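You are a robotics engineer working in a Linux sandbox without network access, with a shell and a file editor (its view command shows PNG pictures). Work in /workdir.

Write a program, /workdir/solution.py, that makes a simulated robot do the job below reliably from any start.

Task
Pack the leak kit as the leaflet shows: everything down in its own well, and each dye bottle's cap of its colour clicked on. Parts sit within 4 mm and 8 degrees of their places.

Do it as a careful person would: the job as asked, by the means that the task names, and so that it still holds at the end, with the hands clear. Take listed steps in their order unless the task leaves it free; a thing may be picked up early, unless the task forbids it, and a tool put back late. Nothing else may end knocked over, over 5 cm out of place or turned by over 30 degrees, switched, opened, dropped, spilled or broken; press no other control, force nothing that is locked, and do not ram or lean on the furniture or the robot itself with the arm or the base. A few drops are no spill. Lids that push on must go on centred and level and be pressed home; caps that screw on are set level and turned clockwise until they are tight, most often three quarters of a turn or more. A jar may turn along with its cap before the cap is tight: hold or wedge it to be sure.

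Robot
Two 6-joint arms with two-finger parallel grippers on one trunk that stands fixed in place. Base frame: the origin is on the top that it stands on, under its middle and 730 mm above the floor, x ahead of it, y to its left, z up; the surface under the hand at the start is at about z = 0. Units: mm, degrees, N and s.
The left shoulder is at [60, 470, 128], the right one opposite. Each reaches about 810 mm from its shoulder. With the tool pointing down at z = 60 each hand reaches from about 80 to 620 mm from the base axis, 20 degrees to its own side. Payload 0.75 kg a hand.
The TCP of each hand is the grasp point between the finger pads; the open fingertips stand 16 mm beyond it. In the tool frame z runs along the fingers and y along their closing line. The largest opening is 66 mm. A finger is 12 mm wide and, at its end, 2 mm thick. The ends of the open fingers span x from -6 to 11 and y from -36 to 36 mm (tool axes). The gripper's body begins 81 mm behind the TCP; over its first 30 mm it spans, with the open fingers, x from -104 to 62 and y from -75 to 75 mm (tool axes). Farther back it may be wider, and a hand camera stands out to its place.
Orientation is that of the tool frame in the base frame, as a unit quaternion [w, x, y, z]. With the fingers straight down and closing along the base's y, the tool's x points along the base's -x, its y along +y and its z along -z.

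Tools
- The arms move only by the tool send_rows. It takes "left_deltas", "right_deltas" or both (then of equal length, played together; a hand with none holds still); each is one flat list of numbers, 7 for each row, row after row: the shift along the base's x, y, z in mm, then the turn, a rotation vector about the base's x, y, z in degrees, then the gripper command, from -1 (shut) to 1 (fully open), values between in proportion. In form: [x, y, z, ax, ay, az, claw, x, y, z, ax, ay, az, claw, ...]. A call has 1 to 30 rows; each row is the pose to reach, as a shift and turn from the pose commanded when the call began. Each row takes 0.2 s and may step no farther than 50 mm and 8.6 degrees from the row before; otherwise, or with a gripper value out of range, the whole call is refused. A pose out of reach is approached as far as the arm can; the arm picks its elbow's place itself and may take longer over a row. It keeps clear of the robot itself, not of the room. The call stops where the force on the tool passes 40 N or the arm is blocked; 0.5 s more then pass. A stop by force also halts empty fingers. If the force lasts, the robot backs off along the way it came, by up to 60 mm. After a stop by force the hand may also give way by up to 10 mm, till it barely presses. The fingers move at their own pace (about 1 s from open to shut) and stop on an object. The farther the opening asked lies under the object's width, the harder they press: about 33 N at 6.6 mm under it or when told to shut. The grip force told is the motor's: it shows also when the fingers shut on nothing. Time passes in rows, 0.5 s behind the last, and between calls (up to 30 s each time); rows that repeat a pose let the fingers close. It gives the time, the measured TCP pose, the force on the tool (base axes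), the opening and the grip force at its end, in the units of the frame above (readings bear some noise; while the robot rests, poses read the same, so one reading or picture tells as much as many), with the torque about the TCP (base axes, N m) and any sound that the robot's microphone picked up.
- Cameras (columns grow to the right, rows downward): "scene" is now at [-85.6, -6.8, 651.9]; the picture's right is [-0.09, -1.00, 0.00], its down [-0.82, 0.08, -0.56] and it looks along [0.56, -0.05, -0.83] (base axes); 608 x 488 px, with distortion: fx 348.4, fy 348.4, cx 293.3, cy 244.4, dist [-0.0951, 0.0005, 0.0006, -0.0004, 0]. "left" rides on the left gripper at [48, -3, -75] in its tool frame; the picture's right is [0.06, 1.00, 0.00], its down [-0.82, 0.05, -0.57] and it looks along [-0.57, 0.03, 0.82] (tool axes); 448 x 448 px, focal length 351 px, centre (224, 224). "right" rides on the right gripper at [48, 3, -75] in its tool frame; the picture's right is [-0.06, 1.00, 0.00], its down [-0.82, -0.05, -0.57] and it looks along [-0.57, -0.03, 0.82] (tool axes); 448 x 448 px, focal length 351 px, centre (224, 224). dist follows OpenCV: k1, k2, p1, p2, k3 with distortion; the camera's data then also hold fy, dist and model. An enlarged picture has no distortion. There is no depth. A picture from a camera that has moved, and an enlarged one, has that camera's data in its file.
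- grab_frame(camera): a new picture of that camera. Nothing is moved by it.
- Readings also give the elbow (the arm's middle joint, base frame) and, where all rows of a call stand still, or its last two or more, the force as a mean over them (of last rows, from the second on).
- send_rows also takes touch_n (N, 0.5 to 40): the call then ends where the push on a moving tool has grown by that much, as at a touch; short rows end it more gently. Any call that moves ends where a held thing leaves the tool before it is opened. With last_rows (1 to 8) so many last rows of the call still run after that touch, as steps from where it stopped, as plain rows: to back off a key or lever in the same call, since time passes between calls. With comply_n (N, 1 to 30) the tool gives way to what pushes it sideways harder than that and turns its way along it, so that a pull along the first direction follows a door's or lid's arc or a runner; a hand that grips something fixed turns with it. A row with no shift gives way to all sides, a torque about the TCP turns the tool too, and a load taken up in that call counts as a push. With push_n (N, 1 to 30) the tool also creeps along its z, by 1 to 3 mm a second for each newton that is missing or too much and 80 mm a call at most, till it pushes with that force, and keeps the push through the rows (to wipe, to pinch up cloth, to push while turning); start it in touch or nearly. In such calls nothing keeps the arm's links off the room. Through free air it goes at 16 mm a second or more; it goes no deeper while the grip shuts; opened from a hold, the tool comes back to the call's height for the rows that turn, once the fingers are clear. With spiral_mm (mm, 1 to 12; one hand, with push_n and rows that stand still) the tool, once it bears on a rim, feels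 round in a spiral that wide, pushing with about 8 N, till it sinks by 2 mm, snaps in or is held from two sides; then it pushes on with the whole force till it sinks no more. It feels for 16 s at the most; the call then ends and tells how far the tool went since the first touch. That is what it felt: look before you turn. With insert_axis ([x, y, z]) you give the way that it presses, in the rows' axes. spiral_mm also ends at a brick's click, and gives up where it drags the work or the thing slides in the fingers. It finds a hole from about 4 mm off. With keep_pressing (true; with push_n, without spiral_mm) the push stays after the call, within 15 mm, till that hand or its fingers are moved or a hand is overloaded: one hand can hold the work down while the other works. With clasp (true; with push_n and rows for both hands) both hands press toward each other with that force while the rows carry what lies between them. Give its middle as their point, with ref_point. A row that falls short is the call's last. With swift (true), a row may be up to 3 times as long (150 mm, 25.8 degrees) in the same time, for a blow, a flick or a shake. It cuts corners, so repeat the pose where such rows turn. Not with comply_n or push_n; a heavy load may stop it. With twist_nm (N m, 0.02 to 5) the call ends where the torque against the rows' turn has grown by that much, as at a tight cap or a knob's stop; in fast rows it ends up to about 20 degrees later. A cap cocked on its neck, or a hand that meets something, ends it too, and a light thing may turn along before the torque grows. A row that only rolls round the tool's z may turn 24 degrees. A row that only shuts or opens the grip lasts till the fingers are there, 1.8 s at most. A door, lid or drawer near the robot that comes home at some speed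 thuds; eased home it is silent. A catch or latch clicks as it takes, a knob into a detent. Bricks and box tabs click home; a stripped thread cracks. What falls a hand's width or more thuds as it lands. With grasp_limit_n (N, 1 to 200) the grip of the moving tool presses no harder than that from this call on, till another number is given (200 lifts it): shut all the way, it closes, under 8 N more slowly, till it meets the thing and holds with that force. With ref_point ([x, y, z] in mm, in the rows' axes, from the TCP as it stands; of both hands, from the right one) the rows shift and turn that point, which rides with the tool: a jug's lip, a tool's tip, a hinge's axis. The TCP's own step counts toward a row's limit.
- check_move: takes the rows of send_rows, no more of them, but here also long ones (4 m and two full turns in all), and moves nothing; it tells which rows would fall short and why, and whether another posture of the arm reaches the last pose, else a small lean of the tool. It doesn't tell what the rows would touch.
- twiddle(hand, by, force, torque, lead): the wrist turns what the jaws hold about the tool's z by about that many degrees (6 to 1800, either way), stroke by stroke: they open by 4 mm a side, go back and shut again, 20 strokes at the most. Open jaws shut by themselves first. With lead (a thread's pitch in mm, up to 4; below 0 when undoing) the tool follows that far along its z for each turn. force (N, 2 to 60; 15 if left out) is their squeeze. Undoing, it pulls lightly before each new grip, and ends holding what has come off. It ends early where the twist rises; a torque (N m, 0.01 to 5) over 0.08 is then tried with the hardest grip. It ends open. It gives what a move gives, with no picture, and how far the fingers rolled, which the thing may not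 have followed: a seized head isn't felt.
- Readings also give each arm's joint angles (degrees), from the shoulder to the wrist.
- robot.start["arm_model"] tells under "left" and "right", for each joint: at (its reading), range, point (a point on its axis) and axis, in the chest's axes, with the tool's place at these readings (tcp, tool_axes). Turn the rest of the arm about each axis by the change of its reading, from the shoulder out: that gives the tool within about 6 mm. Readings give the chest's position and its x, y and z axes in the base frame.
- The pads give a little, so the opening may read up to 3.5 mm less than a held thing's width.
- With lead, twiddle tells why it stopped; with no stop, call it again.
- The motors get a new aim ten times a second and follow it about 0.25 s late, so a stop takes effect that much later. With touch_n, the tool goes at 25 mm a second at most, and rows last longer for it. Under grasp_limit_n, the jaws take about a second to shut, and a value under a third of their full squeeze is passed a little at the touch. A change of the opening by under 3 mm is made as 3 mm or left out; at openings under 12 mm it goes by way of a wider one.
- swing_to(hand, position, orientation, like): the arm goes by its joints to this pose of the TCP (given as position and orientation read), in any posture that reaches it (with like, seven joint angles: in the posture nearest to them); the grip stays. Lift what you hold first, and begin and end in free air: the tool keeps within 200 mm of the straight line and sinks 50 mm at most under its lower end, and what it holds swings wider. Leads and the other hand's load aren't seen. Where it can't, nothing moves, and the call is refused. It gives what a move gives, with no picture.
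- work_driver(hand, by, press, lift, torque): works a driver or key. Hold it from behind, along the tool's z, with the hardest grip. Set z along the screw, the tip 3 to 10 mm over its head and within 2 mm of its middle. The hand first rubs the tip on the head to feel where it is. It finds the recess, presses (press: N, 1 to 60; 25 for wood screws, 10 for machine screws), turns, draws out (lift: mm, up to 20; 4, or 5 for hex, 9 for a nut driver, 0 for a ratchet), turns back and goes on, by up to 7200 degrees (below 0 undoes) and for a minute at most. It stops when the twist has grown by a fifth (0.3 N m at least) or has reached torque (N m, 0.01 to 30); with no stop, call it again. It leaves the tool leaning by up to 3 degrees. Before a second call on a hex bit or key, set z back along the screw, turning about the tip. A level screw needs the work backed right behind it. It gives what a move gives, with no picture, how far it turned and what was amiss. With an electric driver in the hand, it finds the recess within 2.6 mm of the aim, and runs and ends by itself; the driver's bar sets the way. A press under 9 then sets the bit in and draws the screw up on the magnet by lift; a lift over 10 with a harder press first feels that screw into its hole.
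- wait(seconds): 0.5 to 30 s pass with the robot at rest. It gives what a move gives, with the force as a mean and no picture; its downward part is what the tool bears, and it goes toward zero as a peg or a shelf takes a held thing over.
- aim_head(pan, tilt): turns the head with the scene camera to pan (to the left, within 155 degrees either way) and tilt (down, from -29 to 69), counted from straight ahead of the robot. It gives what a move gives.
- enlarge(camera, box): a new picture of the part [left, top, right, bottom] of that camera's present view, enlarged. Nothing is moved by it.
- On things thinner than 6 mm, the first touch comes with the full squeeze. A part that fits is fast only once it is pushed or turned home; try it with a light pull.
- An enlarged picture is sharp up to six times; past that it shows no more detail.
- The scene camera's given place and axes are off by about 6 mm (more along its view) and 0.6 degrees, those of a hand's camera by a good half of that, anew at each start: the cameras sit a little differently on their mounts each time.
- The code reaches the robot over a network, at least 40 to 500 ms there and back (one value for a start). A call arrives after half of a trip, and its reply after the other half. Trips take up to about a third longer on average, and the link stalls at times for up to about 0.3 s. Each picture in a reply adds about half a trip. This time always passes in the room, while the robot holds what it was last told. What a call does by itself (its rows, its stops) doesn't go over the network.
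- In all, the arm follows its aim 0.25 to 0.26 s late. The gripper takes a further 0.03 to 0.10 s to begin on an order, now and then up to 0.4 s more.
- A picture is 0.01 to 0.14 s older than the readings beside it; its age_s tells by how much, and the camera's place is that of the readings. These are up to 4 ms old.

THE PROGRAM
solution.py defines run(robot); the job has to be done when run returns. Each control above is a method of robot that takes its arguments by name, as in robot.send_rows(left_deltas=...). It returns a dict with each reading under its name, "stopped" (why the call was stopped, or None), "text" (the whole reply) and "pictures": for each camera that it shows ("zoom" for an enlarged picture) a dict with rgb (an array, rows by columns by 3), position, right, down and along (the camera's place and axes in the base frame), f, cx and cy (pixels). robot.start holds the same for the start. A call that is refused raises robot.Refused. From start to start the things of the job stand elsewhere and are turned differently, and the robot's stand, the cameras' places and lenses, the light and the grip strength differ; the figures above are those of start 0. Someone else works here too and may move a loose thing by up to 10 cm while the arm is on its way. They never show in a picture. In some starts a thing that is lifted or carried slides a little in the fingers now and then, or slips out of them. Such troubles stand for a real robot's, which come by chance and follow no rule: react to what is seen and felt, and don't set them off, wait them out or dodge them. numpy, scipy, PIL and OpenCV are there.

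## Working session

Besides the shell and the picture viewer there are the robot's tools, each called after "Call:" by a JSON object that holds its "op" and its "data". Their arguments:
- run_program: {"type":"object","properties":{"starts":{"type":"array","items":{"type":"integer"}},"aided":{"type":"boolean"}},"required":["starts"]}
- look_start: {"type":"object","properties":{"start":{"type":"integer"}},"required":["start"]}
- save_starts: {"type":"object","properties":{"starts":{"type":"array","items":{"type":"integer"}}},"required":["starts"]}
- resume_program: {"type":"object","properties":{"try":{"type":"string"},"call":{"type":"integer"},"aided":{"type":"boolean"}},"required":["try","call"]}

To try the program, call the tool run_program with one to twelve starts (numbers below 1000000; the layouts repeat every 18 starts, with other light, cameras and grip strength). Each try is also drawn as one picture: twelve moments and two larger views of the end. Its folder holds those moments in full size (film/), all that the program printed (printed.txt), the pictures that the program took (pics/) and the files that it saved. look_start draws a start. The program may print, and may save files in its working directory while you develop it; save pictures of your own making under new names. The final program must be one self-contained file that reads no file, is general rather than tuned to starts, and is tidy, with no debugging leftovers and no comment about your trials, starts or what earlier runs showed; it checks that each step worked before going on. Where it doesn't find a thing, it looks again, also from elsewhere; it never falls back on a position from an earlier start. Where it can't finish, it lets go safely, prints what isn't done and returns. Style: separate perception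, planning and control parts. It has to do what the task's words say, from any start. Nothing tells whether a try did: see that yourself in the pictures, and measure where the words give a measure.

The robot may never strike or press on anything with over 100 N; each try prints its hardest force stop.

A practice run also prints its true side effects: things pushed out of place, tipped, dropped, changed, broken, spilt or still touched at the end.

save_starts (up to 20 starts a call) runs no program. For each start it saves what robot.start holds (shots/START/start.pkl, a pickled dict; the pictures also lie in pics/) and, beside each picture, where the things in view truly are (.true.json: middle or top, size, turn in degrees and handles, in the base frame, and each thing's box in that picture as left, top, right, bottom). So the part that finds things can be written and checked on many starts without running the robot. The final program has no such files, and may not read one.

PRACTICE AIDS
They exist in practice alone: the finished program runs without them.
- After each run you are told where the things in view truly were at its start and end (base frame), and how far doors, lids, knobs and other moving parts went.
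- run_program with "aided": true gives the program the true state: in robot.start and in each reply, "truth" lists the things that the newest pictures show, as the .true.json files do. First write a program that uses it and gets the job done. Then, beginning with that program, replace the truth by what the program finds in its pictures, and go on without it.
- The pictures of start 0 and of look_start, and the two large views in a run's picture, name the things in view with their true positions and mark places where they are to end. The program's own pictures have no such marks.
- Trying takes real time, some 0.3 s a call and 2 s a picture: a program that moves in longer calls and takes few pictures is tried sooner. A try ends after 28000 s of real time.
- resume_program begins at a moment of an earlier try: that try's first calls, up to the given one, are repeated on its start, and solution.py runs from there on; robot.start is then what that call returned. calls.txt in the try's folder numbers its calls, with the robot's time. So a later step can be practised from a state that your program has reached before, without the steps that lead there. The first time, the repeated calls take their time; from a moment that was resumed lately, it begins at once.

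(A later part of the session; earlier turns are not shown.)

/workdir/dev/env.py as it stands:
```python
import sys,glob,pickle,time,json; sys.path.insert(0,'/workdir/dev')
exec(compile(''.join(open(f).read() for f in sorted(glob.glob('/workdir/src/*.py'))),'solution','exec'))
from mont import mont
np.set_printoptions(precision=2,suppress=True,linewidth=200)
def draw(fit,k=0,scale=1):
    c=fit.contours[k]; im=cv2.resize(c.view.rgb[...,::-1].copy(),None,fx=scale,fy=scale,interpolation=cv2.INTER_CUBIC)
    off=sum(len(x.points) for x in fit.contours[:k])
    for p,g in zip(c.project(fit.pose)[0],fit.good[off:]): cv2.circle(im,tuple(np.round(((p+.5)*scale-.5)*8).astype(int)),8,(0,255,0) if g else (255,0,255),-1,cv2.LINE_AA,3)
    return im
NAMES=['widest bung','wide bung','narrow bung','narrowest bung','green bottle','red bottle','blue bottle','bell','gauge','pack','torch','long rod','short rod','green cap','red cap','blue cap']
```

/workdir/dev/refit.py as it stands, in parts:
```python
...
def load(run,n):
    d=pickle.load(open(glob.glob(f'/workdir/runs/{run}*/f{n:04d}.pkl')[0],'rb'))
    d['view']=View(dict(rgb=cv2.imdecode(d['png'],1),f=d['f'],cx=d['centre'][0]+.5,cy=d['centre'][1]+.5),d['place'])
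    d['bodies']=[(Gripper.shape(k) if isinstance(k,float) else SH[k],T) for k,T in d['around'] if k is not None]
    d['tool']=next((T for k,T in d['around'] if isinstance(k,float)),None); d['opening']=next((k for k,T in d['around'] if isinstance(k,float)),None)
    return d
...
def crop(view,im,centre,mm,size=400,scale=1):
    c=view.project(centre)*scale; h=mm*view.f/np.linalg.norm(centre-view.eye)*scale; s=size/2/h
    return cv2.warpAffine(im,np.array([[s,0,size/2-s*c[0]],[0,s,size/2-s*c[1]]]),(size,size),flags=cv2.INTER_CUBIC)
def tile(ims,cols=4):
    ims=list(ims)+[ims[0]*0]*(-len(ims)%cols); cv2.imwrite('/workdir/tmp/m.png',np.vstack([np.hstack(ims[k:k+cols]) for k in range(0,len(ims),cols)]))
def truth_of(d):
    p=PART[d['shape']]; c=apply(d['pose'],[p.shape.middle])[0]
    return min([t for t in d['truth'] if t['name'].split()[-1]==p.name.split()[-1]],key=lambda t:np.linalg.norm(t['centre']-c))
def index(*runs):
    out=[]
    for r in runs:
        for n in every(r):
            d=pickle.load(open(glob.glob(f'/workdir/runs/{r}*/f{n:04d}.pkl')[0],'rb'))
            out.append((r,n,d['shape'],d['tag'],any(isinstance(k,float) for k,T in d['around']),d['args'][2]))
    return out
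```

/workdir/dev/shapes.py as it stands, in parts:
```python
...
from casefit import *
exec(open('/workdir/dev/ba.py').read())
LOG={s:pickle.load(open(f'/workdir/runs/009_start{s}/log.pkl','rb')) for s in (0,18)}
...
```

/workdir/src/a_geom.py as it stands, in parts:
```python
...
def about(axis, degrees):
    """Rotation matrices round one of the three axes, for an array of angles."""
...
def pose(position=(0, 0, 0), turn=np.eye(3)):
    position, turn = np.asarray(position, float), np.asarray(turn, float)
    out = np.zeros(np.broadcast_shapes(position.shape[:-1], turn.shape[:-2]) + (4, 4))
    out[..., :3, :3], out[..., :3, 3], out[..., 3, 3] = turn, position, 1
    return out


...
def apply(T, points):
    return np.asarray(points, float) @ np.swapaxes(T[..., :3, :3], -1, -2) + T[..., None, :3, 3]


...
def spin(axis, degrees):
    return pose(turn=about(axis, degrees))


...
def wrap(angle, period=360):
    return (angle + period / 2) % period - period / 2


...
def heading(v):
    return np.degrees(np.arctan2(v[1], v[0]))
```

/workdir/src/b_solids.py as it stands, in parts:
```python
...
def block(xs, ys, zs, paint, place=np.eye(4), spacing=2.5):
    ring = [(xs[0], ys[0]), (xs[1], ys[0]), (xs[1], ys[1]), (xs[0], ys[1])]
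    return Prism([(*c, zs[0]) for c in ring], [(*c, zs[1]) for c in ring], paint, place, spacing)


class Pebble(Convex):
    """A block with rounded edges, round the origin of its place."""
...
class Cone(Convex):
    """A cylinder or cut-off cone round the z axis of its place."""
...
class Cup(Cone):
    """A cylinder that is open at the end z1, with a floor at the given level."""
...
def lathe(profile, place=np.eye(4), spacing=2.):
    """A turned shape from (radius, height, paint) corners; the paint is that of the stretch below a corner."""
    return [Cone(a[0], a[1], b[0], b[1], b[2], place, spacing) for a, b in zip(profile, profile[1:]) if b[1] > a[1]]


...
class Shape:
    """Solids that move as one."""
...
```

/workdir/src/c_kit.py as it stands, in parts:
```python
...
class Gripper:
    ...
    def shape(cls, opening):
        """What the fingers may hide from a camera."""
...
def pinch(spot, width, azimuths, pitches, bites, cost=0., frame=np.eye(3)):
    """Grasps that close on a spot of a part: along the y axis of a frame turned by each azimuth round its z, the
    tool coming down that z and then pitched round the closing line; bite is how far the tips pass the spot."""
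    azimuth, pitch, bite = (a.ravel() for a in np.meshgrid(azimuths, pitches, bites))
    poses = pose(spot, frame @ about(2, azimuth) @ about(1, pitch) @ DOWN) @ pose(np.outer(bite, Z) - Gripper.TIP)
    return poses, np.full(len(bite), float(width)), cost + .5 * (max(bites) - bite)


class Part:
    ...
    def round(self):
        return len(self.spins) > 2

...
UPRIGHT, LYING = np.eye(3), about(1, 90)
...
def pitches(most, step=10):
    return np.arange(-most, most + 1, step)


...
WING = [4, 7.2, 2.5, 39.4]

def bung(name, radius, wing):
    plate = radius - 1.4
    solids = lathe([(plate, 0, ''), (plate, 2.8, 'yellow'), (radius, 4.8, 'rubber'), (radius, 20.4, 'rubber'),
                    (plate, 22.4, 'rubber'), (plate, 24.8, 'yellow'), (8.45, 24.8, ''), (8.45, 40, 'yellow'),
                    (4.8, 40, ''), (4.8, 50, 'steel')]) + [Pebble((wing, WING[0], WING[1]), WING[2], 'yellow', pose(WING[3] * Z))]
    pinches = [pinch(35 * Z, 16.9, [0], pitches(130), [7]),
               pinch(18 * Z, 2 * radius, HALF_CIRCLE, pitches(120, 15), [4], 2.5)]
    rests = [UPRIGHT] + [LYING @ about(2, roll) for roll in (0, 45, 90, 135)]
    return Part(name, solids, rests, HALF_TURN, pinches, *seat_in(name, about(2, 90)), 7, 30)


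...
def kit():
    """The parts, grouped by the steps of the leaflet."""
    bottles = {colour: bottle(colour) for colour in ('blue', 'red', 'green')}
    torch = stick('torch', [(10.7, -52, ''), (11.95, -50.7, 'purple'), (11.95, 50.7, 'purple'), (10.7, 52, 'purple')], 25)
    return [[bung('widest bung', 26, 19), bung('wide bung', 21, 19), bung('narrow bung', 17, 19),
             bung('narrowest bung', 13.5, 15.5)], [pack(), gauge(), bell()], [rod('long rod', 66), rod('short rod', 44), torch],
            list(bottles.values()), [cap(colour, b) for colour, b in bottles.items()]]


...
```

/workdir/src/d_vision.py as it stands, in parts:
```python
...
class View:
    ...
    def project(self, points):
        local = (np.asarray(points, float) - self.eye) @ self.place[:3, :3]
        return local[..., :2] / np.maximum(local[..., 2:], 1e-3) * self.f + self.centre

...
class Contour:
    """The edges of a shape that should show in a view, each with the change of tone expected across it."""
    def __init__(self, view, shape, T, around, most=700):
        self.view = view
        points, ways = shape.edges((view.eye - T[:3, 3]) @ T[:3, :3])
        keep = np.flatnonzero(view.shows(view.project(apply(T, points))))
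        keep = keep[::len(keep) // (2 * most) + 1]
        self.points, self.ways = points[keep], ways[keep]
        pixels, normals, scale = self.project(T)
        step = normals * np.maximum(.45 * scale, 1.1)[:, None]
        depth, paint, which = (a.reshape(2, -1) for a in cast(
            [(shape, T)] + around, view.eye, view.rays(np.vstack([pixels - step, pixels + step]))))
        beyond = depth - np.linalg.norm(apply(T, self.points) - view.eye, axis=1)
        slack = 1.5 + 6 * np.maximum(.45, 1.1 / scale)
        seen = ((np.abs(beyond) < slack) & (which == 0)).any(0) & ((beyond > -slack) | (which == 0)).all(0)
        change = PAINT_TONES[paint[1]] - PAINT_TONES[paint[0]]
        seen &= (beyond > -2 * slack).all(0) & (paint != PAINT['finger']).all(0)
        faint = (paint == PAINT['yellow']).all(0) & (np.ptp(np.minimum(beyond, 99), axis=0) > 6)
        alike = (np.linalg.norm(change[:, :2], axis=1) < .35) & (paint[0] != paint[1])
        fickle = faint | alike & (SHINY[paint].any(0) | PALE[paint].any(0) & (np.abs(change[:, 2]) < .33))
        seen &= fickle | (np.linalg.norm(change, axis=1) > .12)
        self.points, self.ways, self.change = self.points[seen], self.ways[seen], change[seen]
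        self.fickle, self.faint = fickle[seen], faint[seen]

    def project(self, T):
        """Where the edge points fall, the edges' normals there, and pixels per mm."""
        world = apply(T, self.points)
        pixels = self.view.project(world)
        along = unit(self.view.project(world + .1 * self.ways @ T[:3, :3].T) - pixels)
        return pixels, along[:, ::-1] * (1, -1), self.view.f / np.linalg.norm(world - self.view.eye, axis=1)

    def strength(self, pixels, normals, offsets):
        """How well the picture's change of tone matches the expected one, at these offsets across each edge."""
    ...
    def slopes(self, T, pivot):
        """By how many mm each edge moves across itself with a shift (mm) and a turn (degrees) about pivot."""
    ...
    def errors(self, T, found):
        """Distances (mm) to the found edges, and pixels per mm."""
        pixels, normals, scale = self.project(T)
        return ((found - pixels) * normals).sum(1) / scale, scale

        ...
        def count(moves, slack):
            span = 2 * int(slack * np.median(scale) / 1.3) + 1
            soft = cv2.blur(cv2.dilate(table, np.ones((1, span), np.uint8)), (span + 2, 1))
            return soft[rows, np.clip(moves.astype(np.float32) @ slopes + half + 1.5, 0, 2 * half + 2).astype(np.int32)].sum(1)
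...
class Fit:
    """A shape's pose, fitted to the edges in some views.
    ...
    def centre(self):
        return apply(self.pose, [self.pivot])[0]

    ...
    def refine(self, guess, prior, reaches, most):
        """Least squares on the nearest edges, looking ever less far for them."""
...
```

```bash
cd /workdir/dev; cat > v.py <<'E'
from refit import *
WING[:]=[3.9,7.8,2.5,39.7]; parts={p.name:p for p in kit()[0]}; ims=[]
for r,n,s,tag,hand,reach in index('013_start10','013_start7'):
    if 'bung' in str(s) and tag!='held' and hand and reach<=7:
        d=load(r,n); t=truth_of(d)
        if t['tilt']>3: continue
        f=Fit([d['view']],parts[s].shape,d['pose'],d['bodies'],[4,4,2,2,2,8],4); e=wrap(heading(f.pose[:3,0])-t['yaw'],180)
        if abs(e)>4 and f.quality>.5:
            print(r,n,s,round(e),round(f.quality,2),t['centre'],f.centre()); ims.append(crop(d['view'],draw(f,0,2),f.centre(),40,300,2))
tile(ims[:12],6)
E
timeout 300 python3 v.py
```

```text
013_start10 43 widest bung 35 0.71 [552.0, 171.0, 37.0] [548.   173.51  38.9 ]
013_start10 45 widest bung 28 0.72 [552.0, 171.0, 37.0] [547.37 173.04  39.15]
013_start10 46 widest bung 28 0.72 [552.0, 171.0, 37.0] [547.4  173.04  39.14]
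013_start10 50 widest bung 34 0.73 [551.0, 170.0, 37.0] [547.09 173.47  38.89]
013_start10 52 widest bung 23 0.67 [551.0, 170.0, 37.0] [546.44 172.85  39.39]
013_start10 53 widest bung 22 0.66 [551.0, 170.0, 37.0] [546.27 172.74  39.43]
013_start10 74 widest bung -70 0.69 [374.0, -187.0, 49.0] [ 368.69 -184.67   53.48]
013_start10 75 widest bung -70 0.69 [374.0, -187.0, 49.0] [ 368.83 -184.6    53.15]
013_start10 76 widest bung -69 0.76 [374.0, -187.0, 49.0] [ 368.79 -184.6    51.65]
013_start7 51 widest bung -25 0.65 [373.0, -41.0, 57.0] [366.83 -37.96  60.01]
013_start7 53 widest bung -22 0.61 [373.0, -41.0, 57.0] [366.88 -38.04  59.61]
013_start7 54 widest bung -20 0.66 [373.0, -41.0, 57.0] [366.76 -38.16  60.65]
```

View /workdir/tmp/m.png

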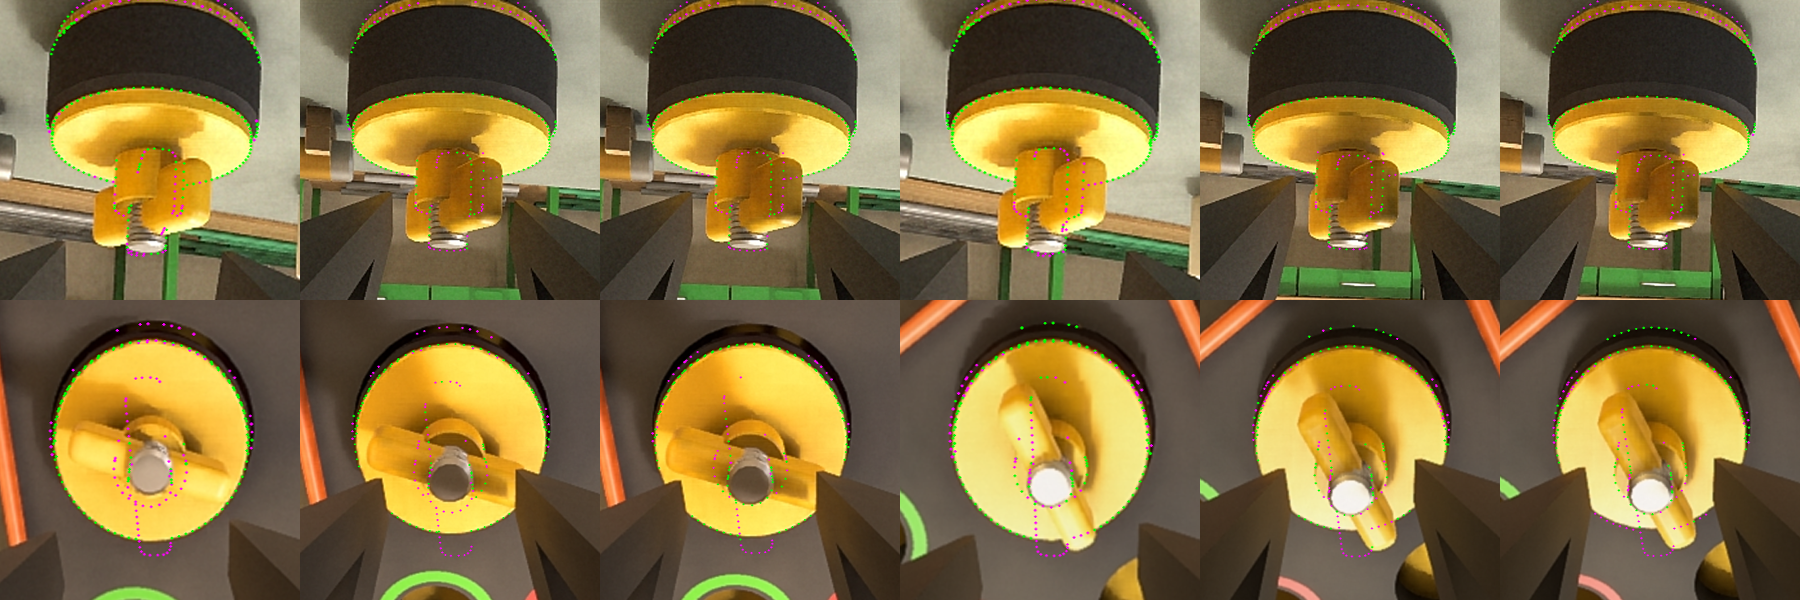

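```bash
cd /workdir/dev; cat > v.py <<'E'
from refit import *
WING[:]=[3.9,7.8,2.5,39.7]; parts={p.name:p for p in kit()[0]}; ims=[]
def sweep(view,part,T,around,angles,c0,cap):
    vane,body=Shape(part.shape.solids[-1:]),Shape(part.shape.solids[:-1]); out=[]
    for a in angles:
        U=T@spin(2,a); c=Contour(view,vane,U,around+[(body,T)])
        if not len(c.points): out.append(-1); continue
        px,nm,sc=c.project(U)
        s=np.minimum(c.strength(px,nm,np.linspace(-.7,.7,3)*max(np.median(sc),1.3)).max(1)/cap,1)
        out.append((s.sum()+5*c0)/(len(s)+10))
    return np.array(out)
E=[]; t0=time.time()
for r,n,s,tag,hand,reach in index('013_start10','013_start7'):
    if 'bung' in str(s) and tag!='held' and reach<=7:
        d=load(r,n); t=truth_of(d)
        if t['tilt']>3: continue
        p=parts[s]; f=Fit([d['view']],Shape(p.shape.solids[:-1]),d['pose'],d['bodies'],[4,4,2,2,2,8],4)
        if f.quality<.5: continue
        A=np.arange(0,180,4)+1.; e=[]
        for cap in(.3,.6,1.):
            sc=sweep(d['view'],p,f.pose,d['bodies'],A,.3,cap); a=A[sc.argmax()]
            e.append(wrap(heading((f.pose@spin(2,a))[:3,0])-t['yaw'],180))
        E.append(e+[hand])
        if abs(e[1])>4:
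            f=Fit([d['view']],p.shape,f.pose@spin(2,a),d['bodies'],[1,1,1,1,1,1],2)
            print(r,n,s,np.round(e),round(f.quality,2)); ims.append(crop(d['view'],draw(f,0,2),f.centre(),40,300,2))
E=np.array(E); print(len(E),time.time()-t0)
for h in(0,1): print(h,(E[:,3]==h).sum(),np.percentile(np.abs(E[E[:,3]==h,:3]),[50,80,95,100],axis=0).T)
tile(ims[:12],6)
E
timeout 400 python3 v.py
```

```text
013_start10 74 widest bung [  6. -10. -10.] 0.7
013_start10 75 widest bung [  4.   8. -12.] 0.73
013_start10 112 narrowest bung [-4. -4. -0.] 0.91
013_start7 1 widest bung [ 8.  8. -4.] 0.67
013_start7 65 wide bung [-5. -5. -1.] 0.88
013_start7 66 wide bung [-5. -5. -1.] 0.89
013_start7 115 narrow bung [ 4. -4. -0.] 0.69
013_start7 138 narrow bung [4. 4. 4.] 0.74
80 27.282870769500732
0 25 [[1.81 3.61 4.79 7.99]
 [2.07 3.21 4.31 7.99]
 [1.66 2.57 3.88 4.26]]
1 55 [[ 2.32  3.81  5.7  11.36]
 [ 1.69  2.82  4.34  9.71]
 [ 1.51  2.43  4.38 12.16]]
```

```bash
cd /workdir/dev; cat > v.py <<'E'
from refit import *
WING[:]=[3.9,7.8,2.5,39.7]; parts={p.name:p for p in kit()[0]}; ims=[]
for r,n in [('013_start10',k) for k in(31,1,103,74,3,104)]:
    d=load(r,n); t=truth_of(d); p=parts[d['shape']]; T=d['pose']; T=T@spin(2,t['yaw']-heading(T[:3,0]))
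    f=Fit([d['view']],p.shape,T,d['bodies'],[4,4,3,3,3,3],4); print(n,f.quality,f.centre()-t['centre'],f.pose[:2,2])
    ims.append(crop(d['view'],draw(f,0,3),f.centre(),40,600,3))
tile(ims,3)
E
timeout 400 python3 v.py
```

```text
31 0.7032258064516129 [-3.5   2.03  2.26] [-0.04  0.01]
1 0.847953216374269 [-1.42  2.71 -0.97] [-0.05 -0.02]
103 0.8803418803418803 [-4.98  2.22  1.97] [-0.03 -0.01]
74 0.7566371681415929 [-5.34  2.36  4.26] [ 0.06 -0.  ]
3 0.9395348837209302 [-3.79  0.6  -0.58] [-0.05  0.03]
104 0.8 [-6.81  1.68  3.81] [-0.03  0.01]
```

View /workdir/tmp/m.png

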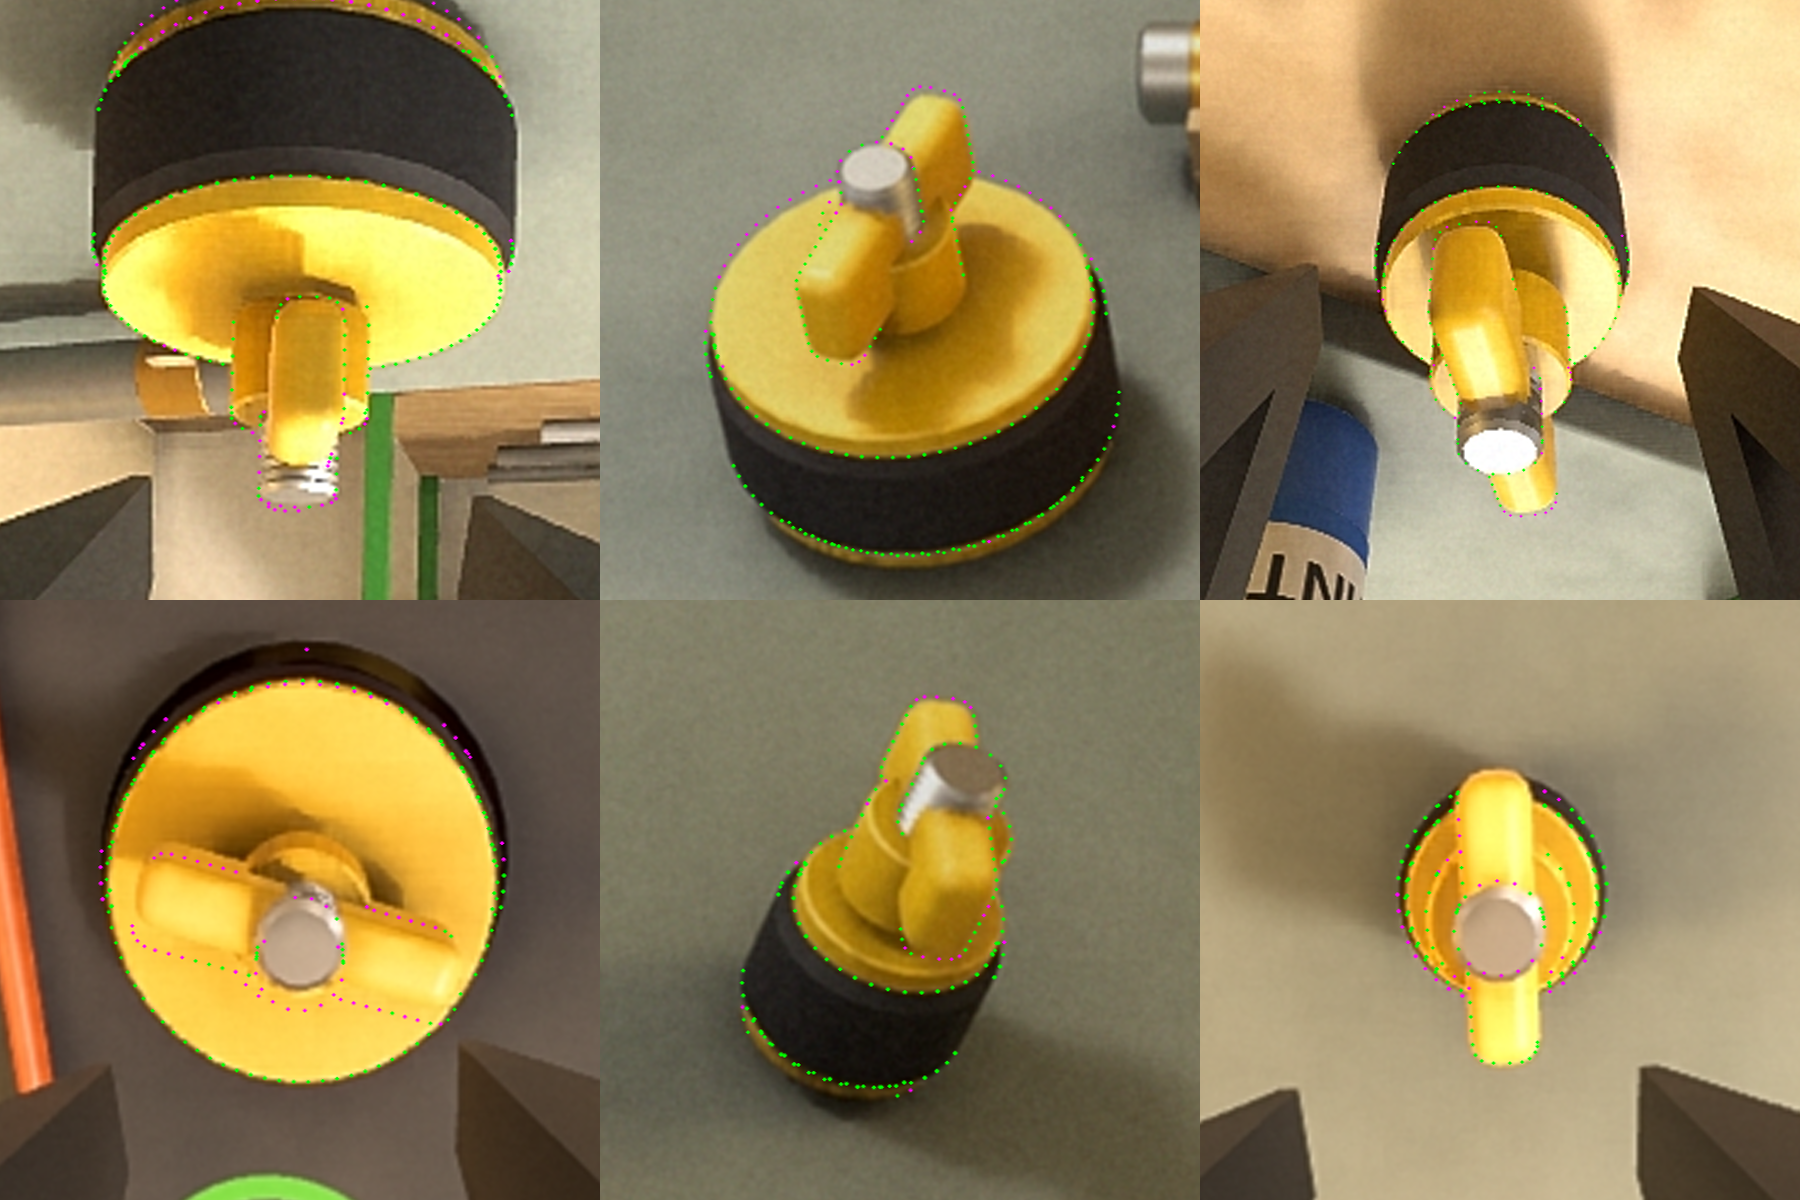

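```bash
cd /workdir/dev; cat ba.py; sed -n 1,49p shapefit.py | cut -c1-220
```

```text
from scipy.spatial import cKDTree
def refine(make,P,free,obs,rounds=4,reach=(3,2,1.3,1.3),verbose=True,sig=3.):
    """obs: list of dict(views,pose,around,spread). P: dict of params; free: names to refine"""
    P=dict(P)
    for it in range(rounds):
        S=make(P); pert=[make({**P,k:P[k]+1e-3}) for k in free]
        H=np.eye(len(free))/sig**2; g=np.zeros(len(free)); Q=[]; E=[]
        rch=reach[min(it,len(reach)-1)]
        for o in obs:
            f=Fit(o['views'],S,o['pose'],o['around'],o['spread'],reach=max(rch,o.pop('reach',0)))
            o['fit']=f
            if f.quality<.3: Q.append(f.quality); continue
            o['pose']=f.pose; Q.append(f.quality)
            A=[];B=[];e=[];w=[]
            for c in f.contours:
                found,trust=c.search(f.pose,rch)
                err,J,sc=c.equations(f.pose,apply(f.pose,[S.middle])[0],found)
                eye=(c.view.eye-f.pose[:3,3])@f.pose[:3,:3]
                p0=S.edges(eye)[0]; idx=cKDTree(p0).query(c.points)[1]
                cols=[]
                for s2 in pert:
                    p1=s2.edges(eye)[0]
                    d=(p1[idx]-p0[idx])/1e-3 if len(p1)==len(p0) else np.zeros((len(idx),3))
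                    cols.append(((d@f.pose[:3,:3].T)*J[:,:3]).sum(1))
                width=np.maximum(.3*rch,.6/sc)
                A.append(J);B.append(np.array(cols).T);e.append(err);w.append(trust/(1+(err/width)**2)**2/width**2)
            A,B,e,w=(np.concatenate(x) for x in(A,B,e,w))
            U=np.linalg.inv((A.T*w)@A+np.diag(np.asarray(o['spread'],float)**-2.)); W=(A.T*w)@B
            H+=(B.T*w)@B-W.T@U@W; g+=(B.T*w)@e-W.T@U@((A.T*w)@e); E.append(np.median(np.abs(e)))
        st=np.linalg.solve(H,g); sd=np.sqrt(np.diag(np.linalg.inv(H)))
        for k,s in zip(free,st): P[k]+=float(np.clip(s,-3,3))
        if verbose: print('round',it,'q %.3f min %.2f'%(np.mean(Q),np.min(Q)),'med err %.3f'%np.mean(E),'max step %.2f'%np.abs(st).max(),flush=True)
    if verbose: print(' '.join('%s=%.2f%s'%(k,P[k],'?' if s>.3 else '') for k,s in zip(free,sd)))
    return P
from shapes import *
ALONG_X=pose(turn=rot([0,90,0]))
def bung(P):
    R=P['R']; r=R-P['in']
    return Shape(lathe([(r,0,0),(r,P['z1'],'yellow'),(R-P['ch'],P['z1'],0),(R,P['z1']+P['cz'],'rubber'),(R,P['z2']-P['cz'],'rubber'),(R-P['ch'],P['z2'],'rubber'),
      (r,P['z2'],0),(r,P['z3'],'yellow'),(P['hr'],P['z3'],0),(P['hr'],P['z4'],'yellow'),(P['br'],P['z4'],0),(P['br'],P['top'],'steel')])+
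      [block((-P['wl'],P['wl']),(-P['wt'],P['wt']),(P['w0'],P['w1']),'yellow')])
def bottle(P,c='green'):
    return Shape(lathe([(P['r0'],0,0),(P['R'],P['z0'],c),(P['R'],P['l0'],c),(P['R'],P['l1'],'white'),(P['R'],P['z2'],c),(P['r3'],P['z3'],c),(P['nr'],P['z3'],0),(P['nr'],P['z4'],'white'),(P['tr'],P['top'],'white')]))
def bell(P):
    return Shape(lathe([(P['r0'],0,0),(P['R'],P['z1'],'grey'),(P['R2'],P['z2'],'grey'),(P['r3'],P['z3'],'grey'),(P['nr'],P['z3'],0),(P['nr'],P['top'],'brass')]))
def gauge(P):
    return Shape(lathe([(P['r0'],0,0),(P['r0'],P['z0'],'steel'),(P['R'],P['z0'],0),(P['R'],20,'steel')])+[Cup(P['R2'],20,P['h'],'steel',P['fr'],P['fz'],'white')]+[block((20,P['s1']),(-P['sw'],P['sw']),(P['sz']-P['sw'],P[
       Cone(P['tr'],P['s1'],P['tr'],P['s2'],'brass',pose([0,0,P['sz']])@ALONG_X)])
def pack(P): return Shape([block((-P['a'],P['a']),(-P['b'],P['b']),(0,P['h']),'white')])
def torch(P): return Shape(lathe([(P['R']-P['c'],-P['L'],0),(P['R'],-P['L']+P['c'],'purple'),(P['R'],P['L']-P['c'],'purple'),(P['R']-P['c'],P['L'],'purple')],ALONG_X))
def rod(P): return Shape(lathe([(P['R'],-P['L'],0),(P['R'],-P['b1'],'steel'),(P['R'],-P['b0'],'brass'),(P['R'],P['b0'],'steel'),(P['R'],P['b1'],'brass'),(P['R'],P['L'],'steel')],ALONG_X))
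def cap(P,c='red'): return Shape(lathe([(P['R'],2,0),(P['R'],P['z1'],c),(P['r2'],P['top'],c)])+[Cup(P['R'],-2,0,c,P['br'],-1.5,'rubber',pose(turn=rot([180,0,0])))])
def colour(x):
    m=x['pic']['rgb'][200:250,200:250].reshape(-1,3).astype(float); m=m[np.ptp(m,axis=1)>50].mean(0); return ['red','green','blue'][int(np.argmax(m))]
def run(name,make,P,fixed,place,show,only=None):
    obs=[]
    for key,xs in groups(name).items():
        if only and not only(xs): continue
        vs=[View(x['pic'],x['cam']) for x in xs]; t=xs[0]['thing']; best=None
        for T in place(t):
            f=Fit(vs,make(P),T,[(GROUND,np.eye(4))],[3,3,3,2,2,10],reach=4)
            if best is None or f.quality>best.quality: best=f
        for v in vs: obs.append(dict(views=[v],pose=best.pose,around=[(GROUND,np.eye(4))],spread=[1.,1,1,1,1,3]))
    P=refine(make,P,[k for k in P if k not in fixed],obs,verbose=True,sig=2)
    show+= [draw(o['fit']) for o in obs[:3]]
    return P
stand=lambda t:[pose(np.array(t['centre'])-[0,0,t['size'][2]/2],rot([0,0,t['yaw']]))]
if __name__=='__main__':
  show=[]
  if sys.argv[1]=='bung':
    for n,R,wl in(('widest drain bung',26,19),('wide drain bung',21,19),('narrow drain bung',17,19),('narrowest drain bung',13.5,15.5)):
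        print(n); run(n,bung,dict(R=R,ch=2,cz=2,z1=3,z2=23,z3=27,hr=8.5,z4=39,br=4.8,top=50,wl=wl,wt=3.6,w0=33,w1=47,**{'in':1.5}),['R','top'],stand,show)
  else:
    run('dye bottle',bottle,dict(r0=12.5,z0=1.5,R=14,l0=26,l1=46,z2=51,r3=8,z3=57,nr=4.8,z4=69,tr=2.5,top=72),['top'],stand,show,lambda xs:colour(xs[1])=='green')
    run('sniffer bell',bell,dict(r0=19,R=23,z1=8,R2=23,z2=20,r3=9,z3=34,nr=7.7,top=52),['top','R'],stand,show)
    run('pressure gauge',gauge,dict(r0=23,z0=3,R=25,R2=25.5,h=25,fr=23,fz=21,s1=39,sw=7,sz=11,tr=6.5,s2=51),['h'],lambda t:[stand(t)[0]@pose(turn=rot([0,0,a]))@pose([-13,0,0]) for a in(0,180)],show)
    run('smoke pellet pack',pack,dict(a=14,b=21,h=36),['h'],stand,show)
    mid=lambda t:[pose(t['centre'],rot([0,0,t['yaw']]))]
    run('purple torch',torch,dict(R=12,L=52,c=1.5),['L'],mid,show)
    run('long listening rod',rod,dict(R=7,L=66,b0=41.5,b1=53.5),['L'],mid,show)
    run('short listening rod',rod,dict(R=7,L=44,b0=25.7,b1=37.7),['L'],mid,show)
    run('bottle cap',cap,dict(R=9.5,z1=22,r2=7.5,top=24,br=5),['top'],lambda t:[pose(t['centre'],rot([0,0,t['yaw']+a]))@ALONG_X@pose([0,0,-12]) for a in(0,90,180,270)],show,lambda xs:colour(xs[1])=='red')
  mont(show,'tmp/a.png',6,300)
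```

```bash
cd /workdir; python3 - <<'E'
def sub(f,a,b):
    s=open(f).read(); assert s.count(a)==1,(f,a,s.count(a)); open(f,'w').write(s.replace(a,b))
sub('src/d_vision.py','slack = 1.5 + 6 * np.maximum(.45, 1.1 / scale)','slack = 4 + 5 * np.maximum(.45, 1.1 / scale)')
sub('src/d_vision.py','(beyond > -2 * slack).all(0) & (paint','(paint')
sub('dev/ba.py','err,J,sc=c.equations(f.pose,apply(f.pose,[S.middle])[0],found)','err,sc=c.errors(f.pose,found); J=c.slopes(f.pose,f.centre())')
sub('dev/ba.py',"o['pose']=f.pose; ","")
E
cd dev; cat > v.py <<'E'
from refit import *
exec(open('ba.py').read())
def mk(P):
    R=P['R']; r=R-P['in']; r0=R-P['in0']
    return Shape(lathe([(r0,0,0),(r0,P['z1'],'yellow'),(R-P['ch'],P['z1'],0),(R,P['z1']+P['cz'],'rubber'),(R,P['z2']-P['cz'],'rubber'),(R-P['ch'],P['z2'],'rubber'),
      (r,P['z2'],0),(r,P['z3'],'yellow'),(P['hr'],P['z3'],0),(P['hr'],P['z4'],'yellow'),(P['br'],P['z4'],0),(P['br'],P['top'],'steel')])+
      [Pebble((P['wl'],P['wt'],P['wh']),2.5,'yellow',pose(P['wz']*Z))])
I=index('013_start10','013_start7','012_start7') if glob.glob('/workdir/runs/012*/f0001.pkl') else index('013_start10','013_start7'); ims=[]
for name,R,wl in(('widest bung',26,19),('wide bung',21,19),('narrow bung',17,19),('narrowest bung',13.5,15.5)):
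    obs=[]
    for r,n,s,tag,hand,reach in I:
        if s==name and tag!='held' and reach<=7:
            d=load(r,n); t=truth_of(d)
            if t['tilt']>1 or t['centre'][2]>38 or len(obs)>13: continue
            T=pose(np.r_[apply(d['pose'],[[0,0,25]])[0,:2],t['centre'][2]-25],about(2,t['yaw']))
            obs.append(dict(views=[d['view']],pose=T,around=d['bodies'],spread=[2,2,.4,.2,.2,1],reach=3))
    if not obs: continue
    print(name,len(obs))
    P={'R':R,'in':1.2,'in0':1.2,'z1':3.2,'ch':1.5,'cz':2,'z2':23.5,'z3':26.5,'hr':8.5,'z4':40,'br':5,'top':50,'wl':wl,'wt':3.9,'wh':7.5,'wz':40}
    P=refine(mk,P,[k for k in P if k not in('R','ch','cz')],obs,4,(1.3,1,.8),True,1.)
    ims+=[crop(o['views'][0],draw(o['fit'],0,3),o['fit'].centre(),38,450,3) for o in (obs[0],obs[-1])]
tile(ims,4)
E
timeout 500 python3 v.py
```

```text
widest bung 14
round 0 q 0.554 min 0.44 med err 0.375 max step 0.65
round 1 q 0.635 min 0.54 med err 0.275 max step 0.57
round 2 q 0.762 min 0.72 med err 0.186 max step 0.38
round 3 q 0.841 min 0.79 med err 0.154 max step 0.24
in=1.50 in0=1.67 z1=5.05 z2=23.44 z3=26.98 hr=8.53 z4=40.26 br=4.83 top=49.60 wl=18.74 wt=4.04 wh=7.06 wz=40.18
wide bung 14
round 0 q 0.803 min 0.61 med err 0.187 max step 0.53
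round 1 q 0.830 min 0.66 med err 0.157 max step 0.74
round 2 q 0.872 min 0.75 med err 0.140 max step 0.62
round 3 q 0.902 min 0.83 med err 0.122 max step 0.41
in=1.43 in0=1.40 z1=5.50 z2=24.04 z3=27.30 hr=8.53 z4=41.07 br=4.96 top=50.38 wl=18.70 wt=4.03 wh=7.53 wz=41.42
narrow bung 6
round 0 q 0.782 min 0.66 med err 0.219 max step 0.55
round 1 q 0.824 min 0.71 med err 0.189 max step 0.77
round 2 q 0.843 min 0.71 med err 0.149 max step 0.51
round 3 q 0.833 min 0.70 med err 0.143 max step 0.27
in=1.43 in0=1.13 z1=5.30 z2=23.64 z3=26.81 hr=8.49 z4=40.97 br=4.95 top=50.14 wl=18.77 wt=4.02 wh=7.36 wz=40.85
narrowest bung 14
round 0 q 0.624 min 0.26 med err 0.288 max step 0.48
round 1 q 0.646 min 0.27 med err 0.227 max step 0.49
round 2 q 0.669 min 0.26 med err 0.193 max step 0.50
round 3 q 0.700 min 0.25 med err 0.179 max step 0.22
in=1.33 in0=1.57 z1=3.16 z2=21.81 z3=26.17 hr=8.54 z4=39.43 br=4.99 top=49.64 wl=15.36 wt=4.11 wh=7.79 wz=39.64
```

View /workdir/tmp/m.png

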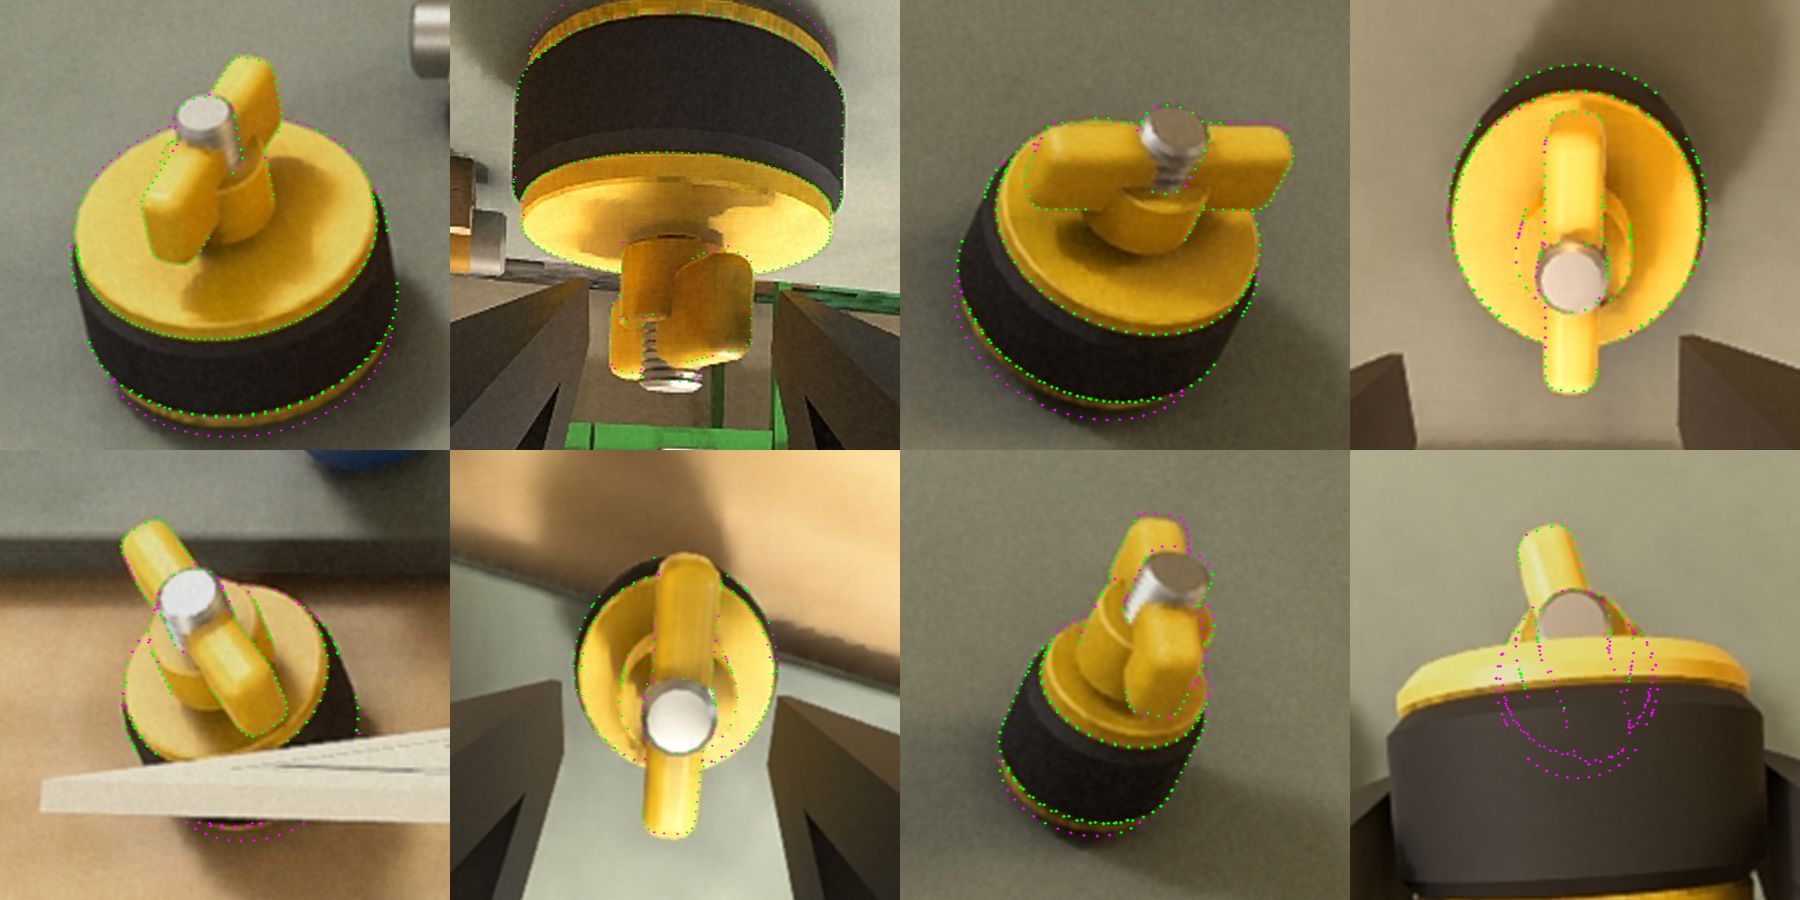

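```bash
cd /workdir; python3 - <<'E'
def sub(f,a,b):
    s=open(f).read(); assert s.count(a)==1,(f,a,s.count(a)); open(f,'w').write(s.replace(a,b))
s=open('src/c_kit.py').read(); i=s.index('WING = '); j=s.index("    pinches = [pinch(35 * Z, 16.9")
s=s[:i]+'''def bung(name, radius, wing):
    plate = radius - 1.5
    solids = lathe([(plate - 4, 0, ''), (plate - 4, 2.4, 'rubber'), (plate, 2.4, ''), (plate, 5.7, 'yellow'),
                    (radius, 7.7, 'rubber'), (radius, 22, 'rubber'), (plate, 24, 'rubber'), (plate, 27.3, 'yellow'),
                    (8.5, 27.3, ''), (8.5, 41, 'yellow'), (4.95, 41, ''), (4.95, 50, 'steel')])
    solids.append(Pebble((wing, 4, 7.3), 2.5, 'yellow', pose(40.9 * Z)))
'''+s[j:]
s=s.replace("pinch(35 * Z, 16.9, [0], pitches(130), [7])","pinch(37 * Z, 17, [0], pitches(130), [6])").replace(", 19)",", 18.75)").replace("13.5, 15.5)","13.5, 15.3)")
open('src/c_kit.py','w').write(s)
E
grep -n "bung(" src/c_kit.py; cd dev; cat > v.py <<'E'
from refit import *
exec(open('ba.py').read())
def gauge_(P):
    return Shape(lathe([(P['r0'],0,0),(P['r0'],P['z0'],'zinc'),(P['R'],P['z0'],0),(P['R'],P['zb'],'zinc')])+[Cup(P['R2'],P['zb'],P['h'],'zinc',P['fr'],P['fz'],'dial')]+[block((20,P['s1']),(-P['sw'],P['sw']),(P['sz']-P['sw'],P['sz']+P['sw']),'brass'),
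       Cone(P['tr'],P['s1'],P['tr'],P['s2'],'brass',pose([0,0,P['sz']],LYING))])
def bell_(P):
    return Shape(lathe([(P['r0'],0,0),(P['R'],P['z1'],'grey'),(P['R2'],P['z2'],'grey'),(P['r3'],P['z3'],'grey'),(P['nr'],P['z3'],0),(P['nr'],P['top'],'brass')]))
I=index('013_start10','013_start7'); ims=[]
for name,mk,P,fixed,h in(('gauge',gauge_,dict(r0=22,z0=4,R=24.85,zb=20,R2=25.6,h=25,fr=23.05,fz=22,s1=38,sw=6.6,sz=10,tr=6,s2=50),['r0','z0'],12.5),('bell',bell_,dict(r0=20,R=23,z1=5,R2=23,z2=19.3,r3=9.2,z3=34,nr=7.95,top=52),['r0'],26)):
    obs=[]
    for r,n,s,tag,hand,reach in I:
        if s==name and tag!='held' and reach<=7:
            d=load(r,n); t=truth_of(d)
            if t['tilt']>1 or t['centre'][2]>(41 if name=='gauge' else 39) or len(obs)>19: continue
            T=pose(np.r_[d['pose'][:2,3],t['centre'][2]-h],about(2,heading(d['pose'][:3,0])))
            f=Fit([d['view']],mk(P),T,d['bodies'],[3,3,.4,.2,.2,5],6); print(n,'%.2f'%f.quality,end='; ')
            obs.append(dict(views=[d['view']],pose=f.pose,around=d['bodies'],spread=[2,2,.4,.2,.2,1]))
    print(name,len(obs))
    P=refine(mk,P,[k for k in P if k not in fixed],obs,4,(1.3,1,.8),True,1.)
    ims+=[crop(o['views'][0],draw(o['fit'],0,3),o['fit'].centre(),45,450,3) for o in obs[::len(obs)//4][:4]]
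tile(ims,4)
E
timeout 500 python3 v.py
```

```text
168:def bung(name, radius, wing):
236:    return [[bung('widest bung', 26, 18.75), bung('wide bung', 21, 18.75), bung('narrow bung', 17, 18.75),
237:             bung('narrowest bung', 13.5, 15.3)], [pack(), gauge(), bell()], [rod('long rod', 66), rod('short rod', 44), torch],
14 0.66; 139 0.58; 141 0.74; 142 0.60; 144 0.71; 145 0.65; 147 0.71; 148 0.61; 150 0.77; 152 0.57; 153 0.57; 162 0.62; 163 0.61; 164 0.63; 173 0.78; 215 0.23; 13 0.70; 215 0.86; 217 0.71; 235 0.71; gauge 20
round 0 q 0.656 min 0.24 med err 0.286 max step 0.39
round 1 q 0.746 min 0.25 med err 0.214 max step 0.28
round 2 q 0.765 min 0.26 med err 0.183 max step 0.09
round 3 q 0.772 min 0.27 med err 0.170 max step 0.17
R=24.70 zb=19.90 R2=25.78? h=25.27 fr=23.17 fz=21.31 s1=38.11 sw=6.53 sz=10.31 tr=6.10 s2=49.41
15 0.60; 175 0.94; 176 0.93; 14 0.70; 328 0.84; 329 0.72; bell 6
round 0 q 0.793 min 0.61 med err 0.174 max step 0.67
round 1 q 0.870 min 0.66 med err 0.133 max step 0.58
round 2 q 0.877 min 0.65 med err 0.101 max step 0.67
round 3 q 0.894 min 0.68 med err 0.122 max step 0.21
R=22.97 z1=3.96 R2=23.00 z2=19.86 r3=8.62 z3=35.23 nr=7.88 top=53.39
```

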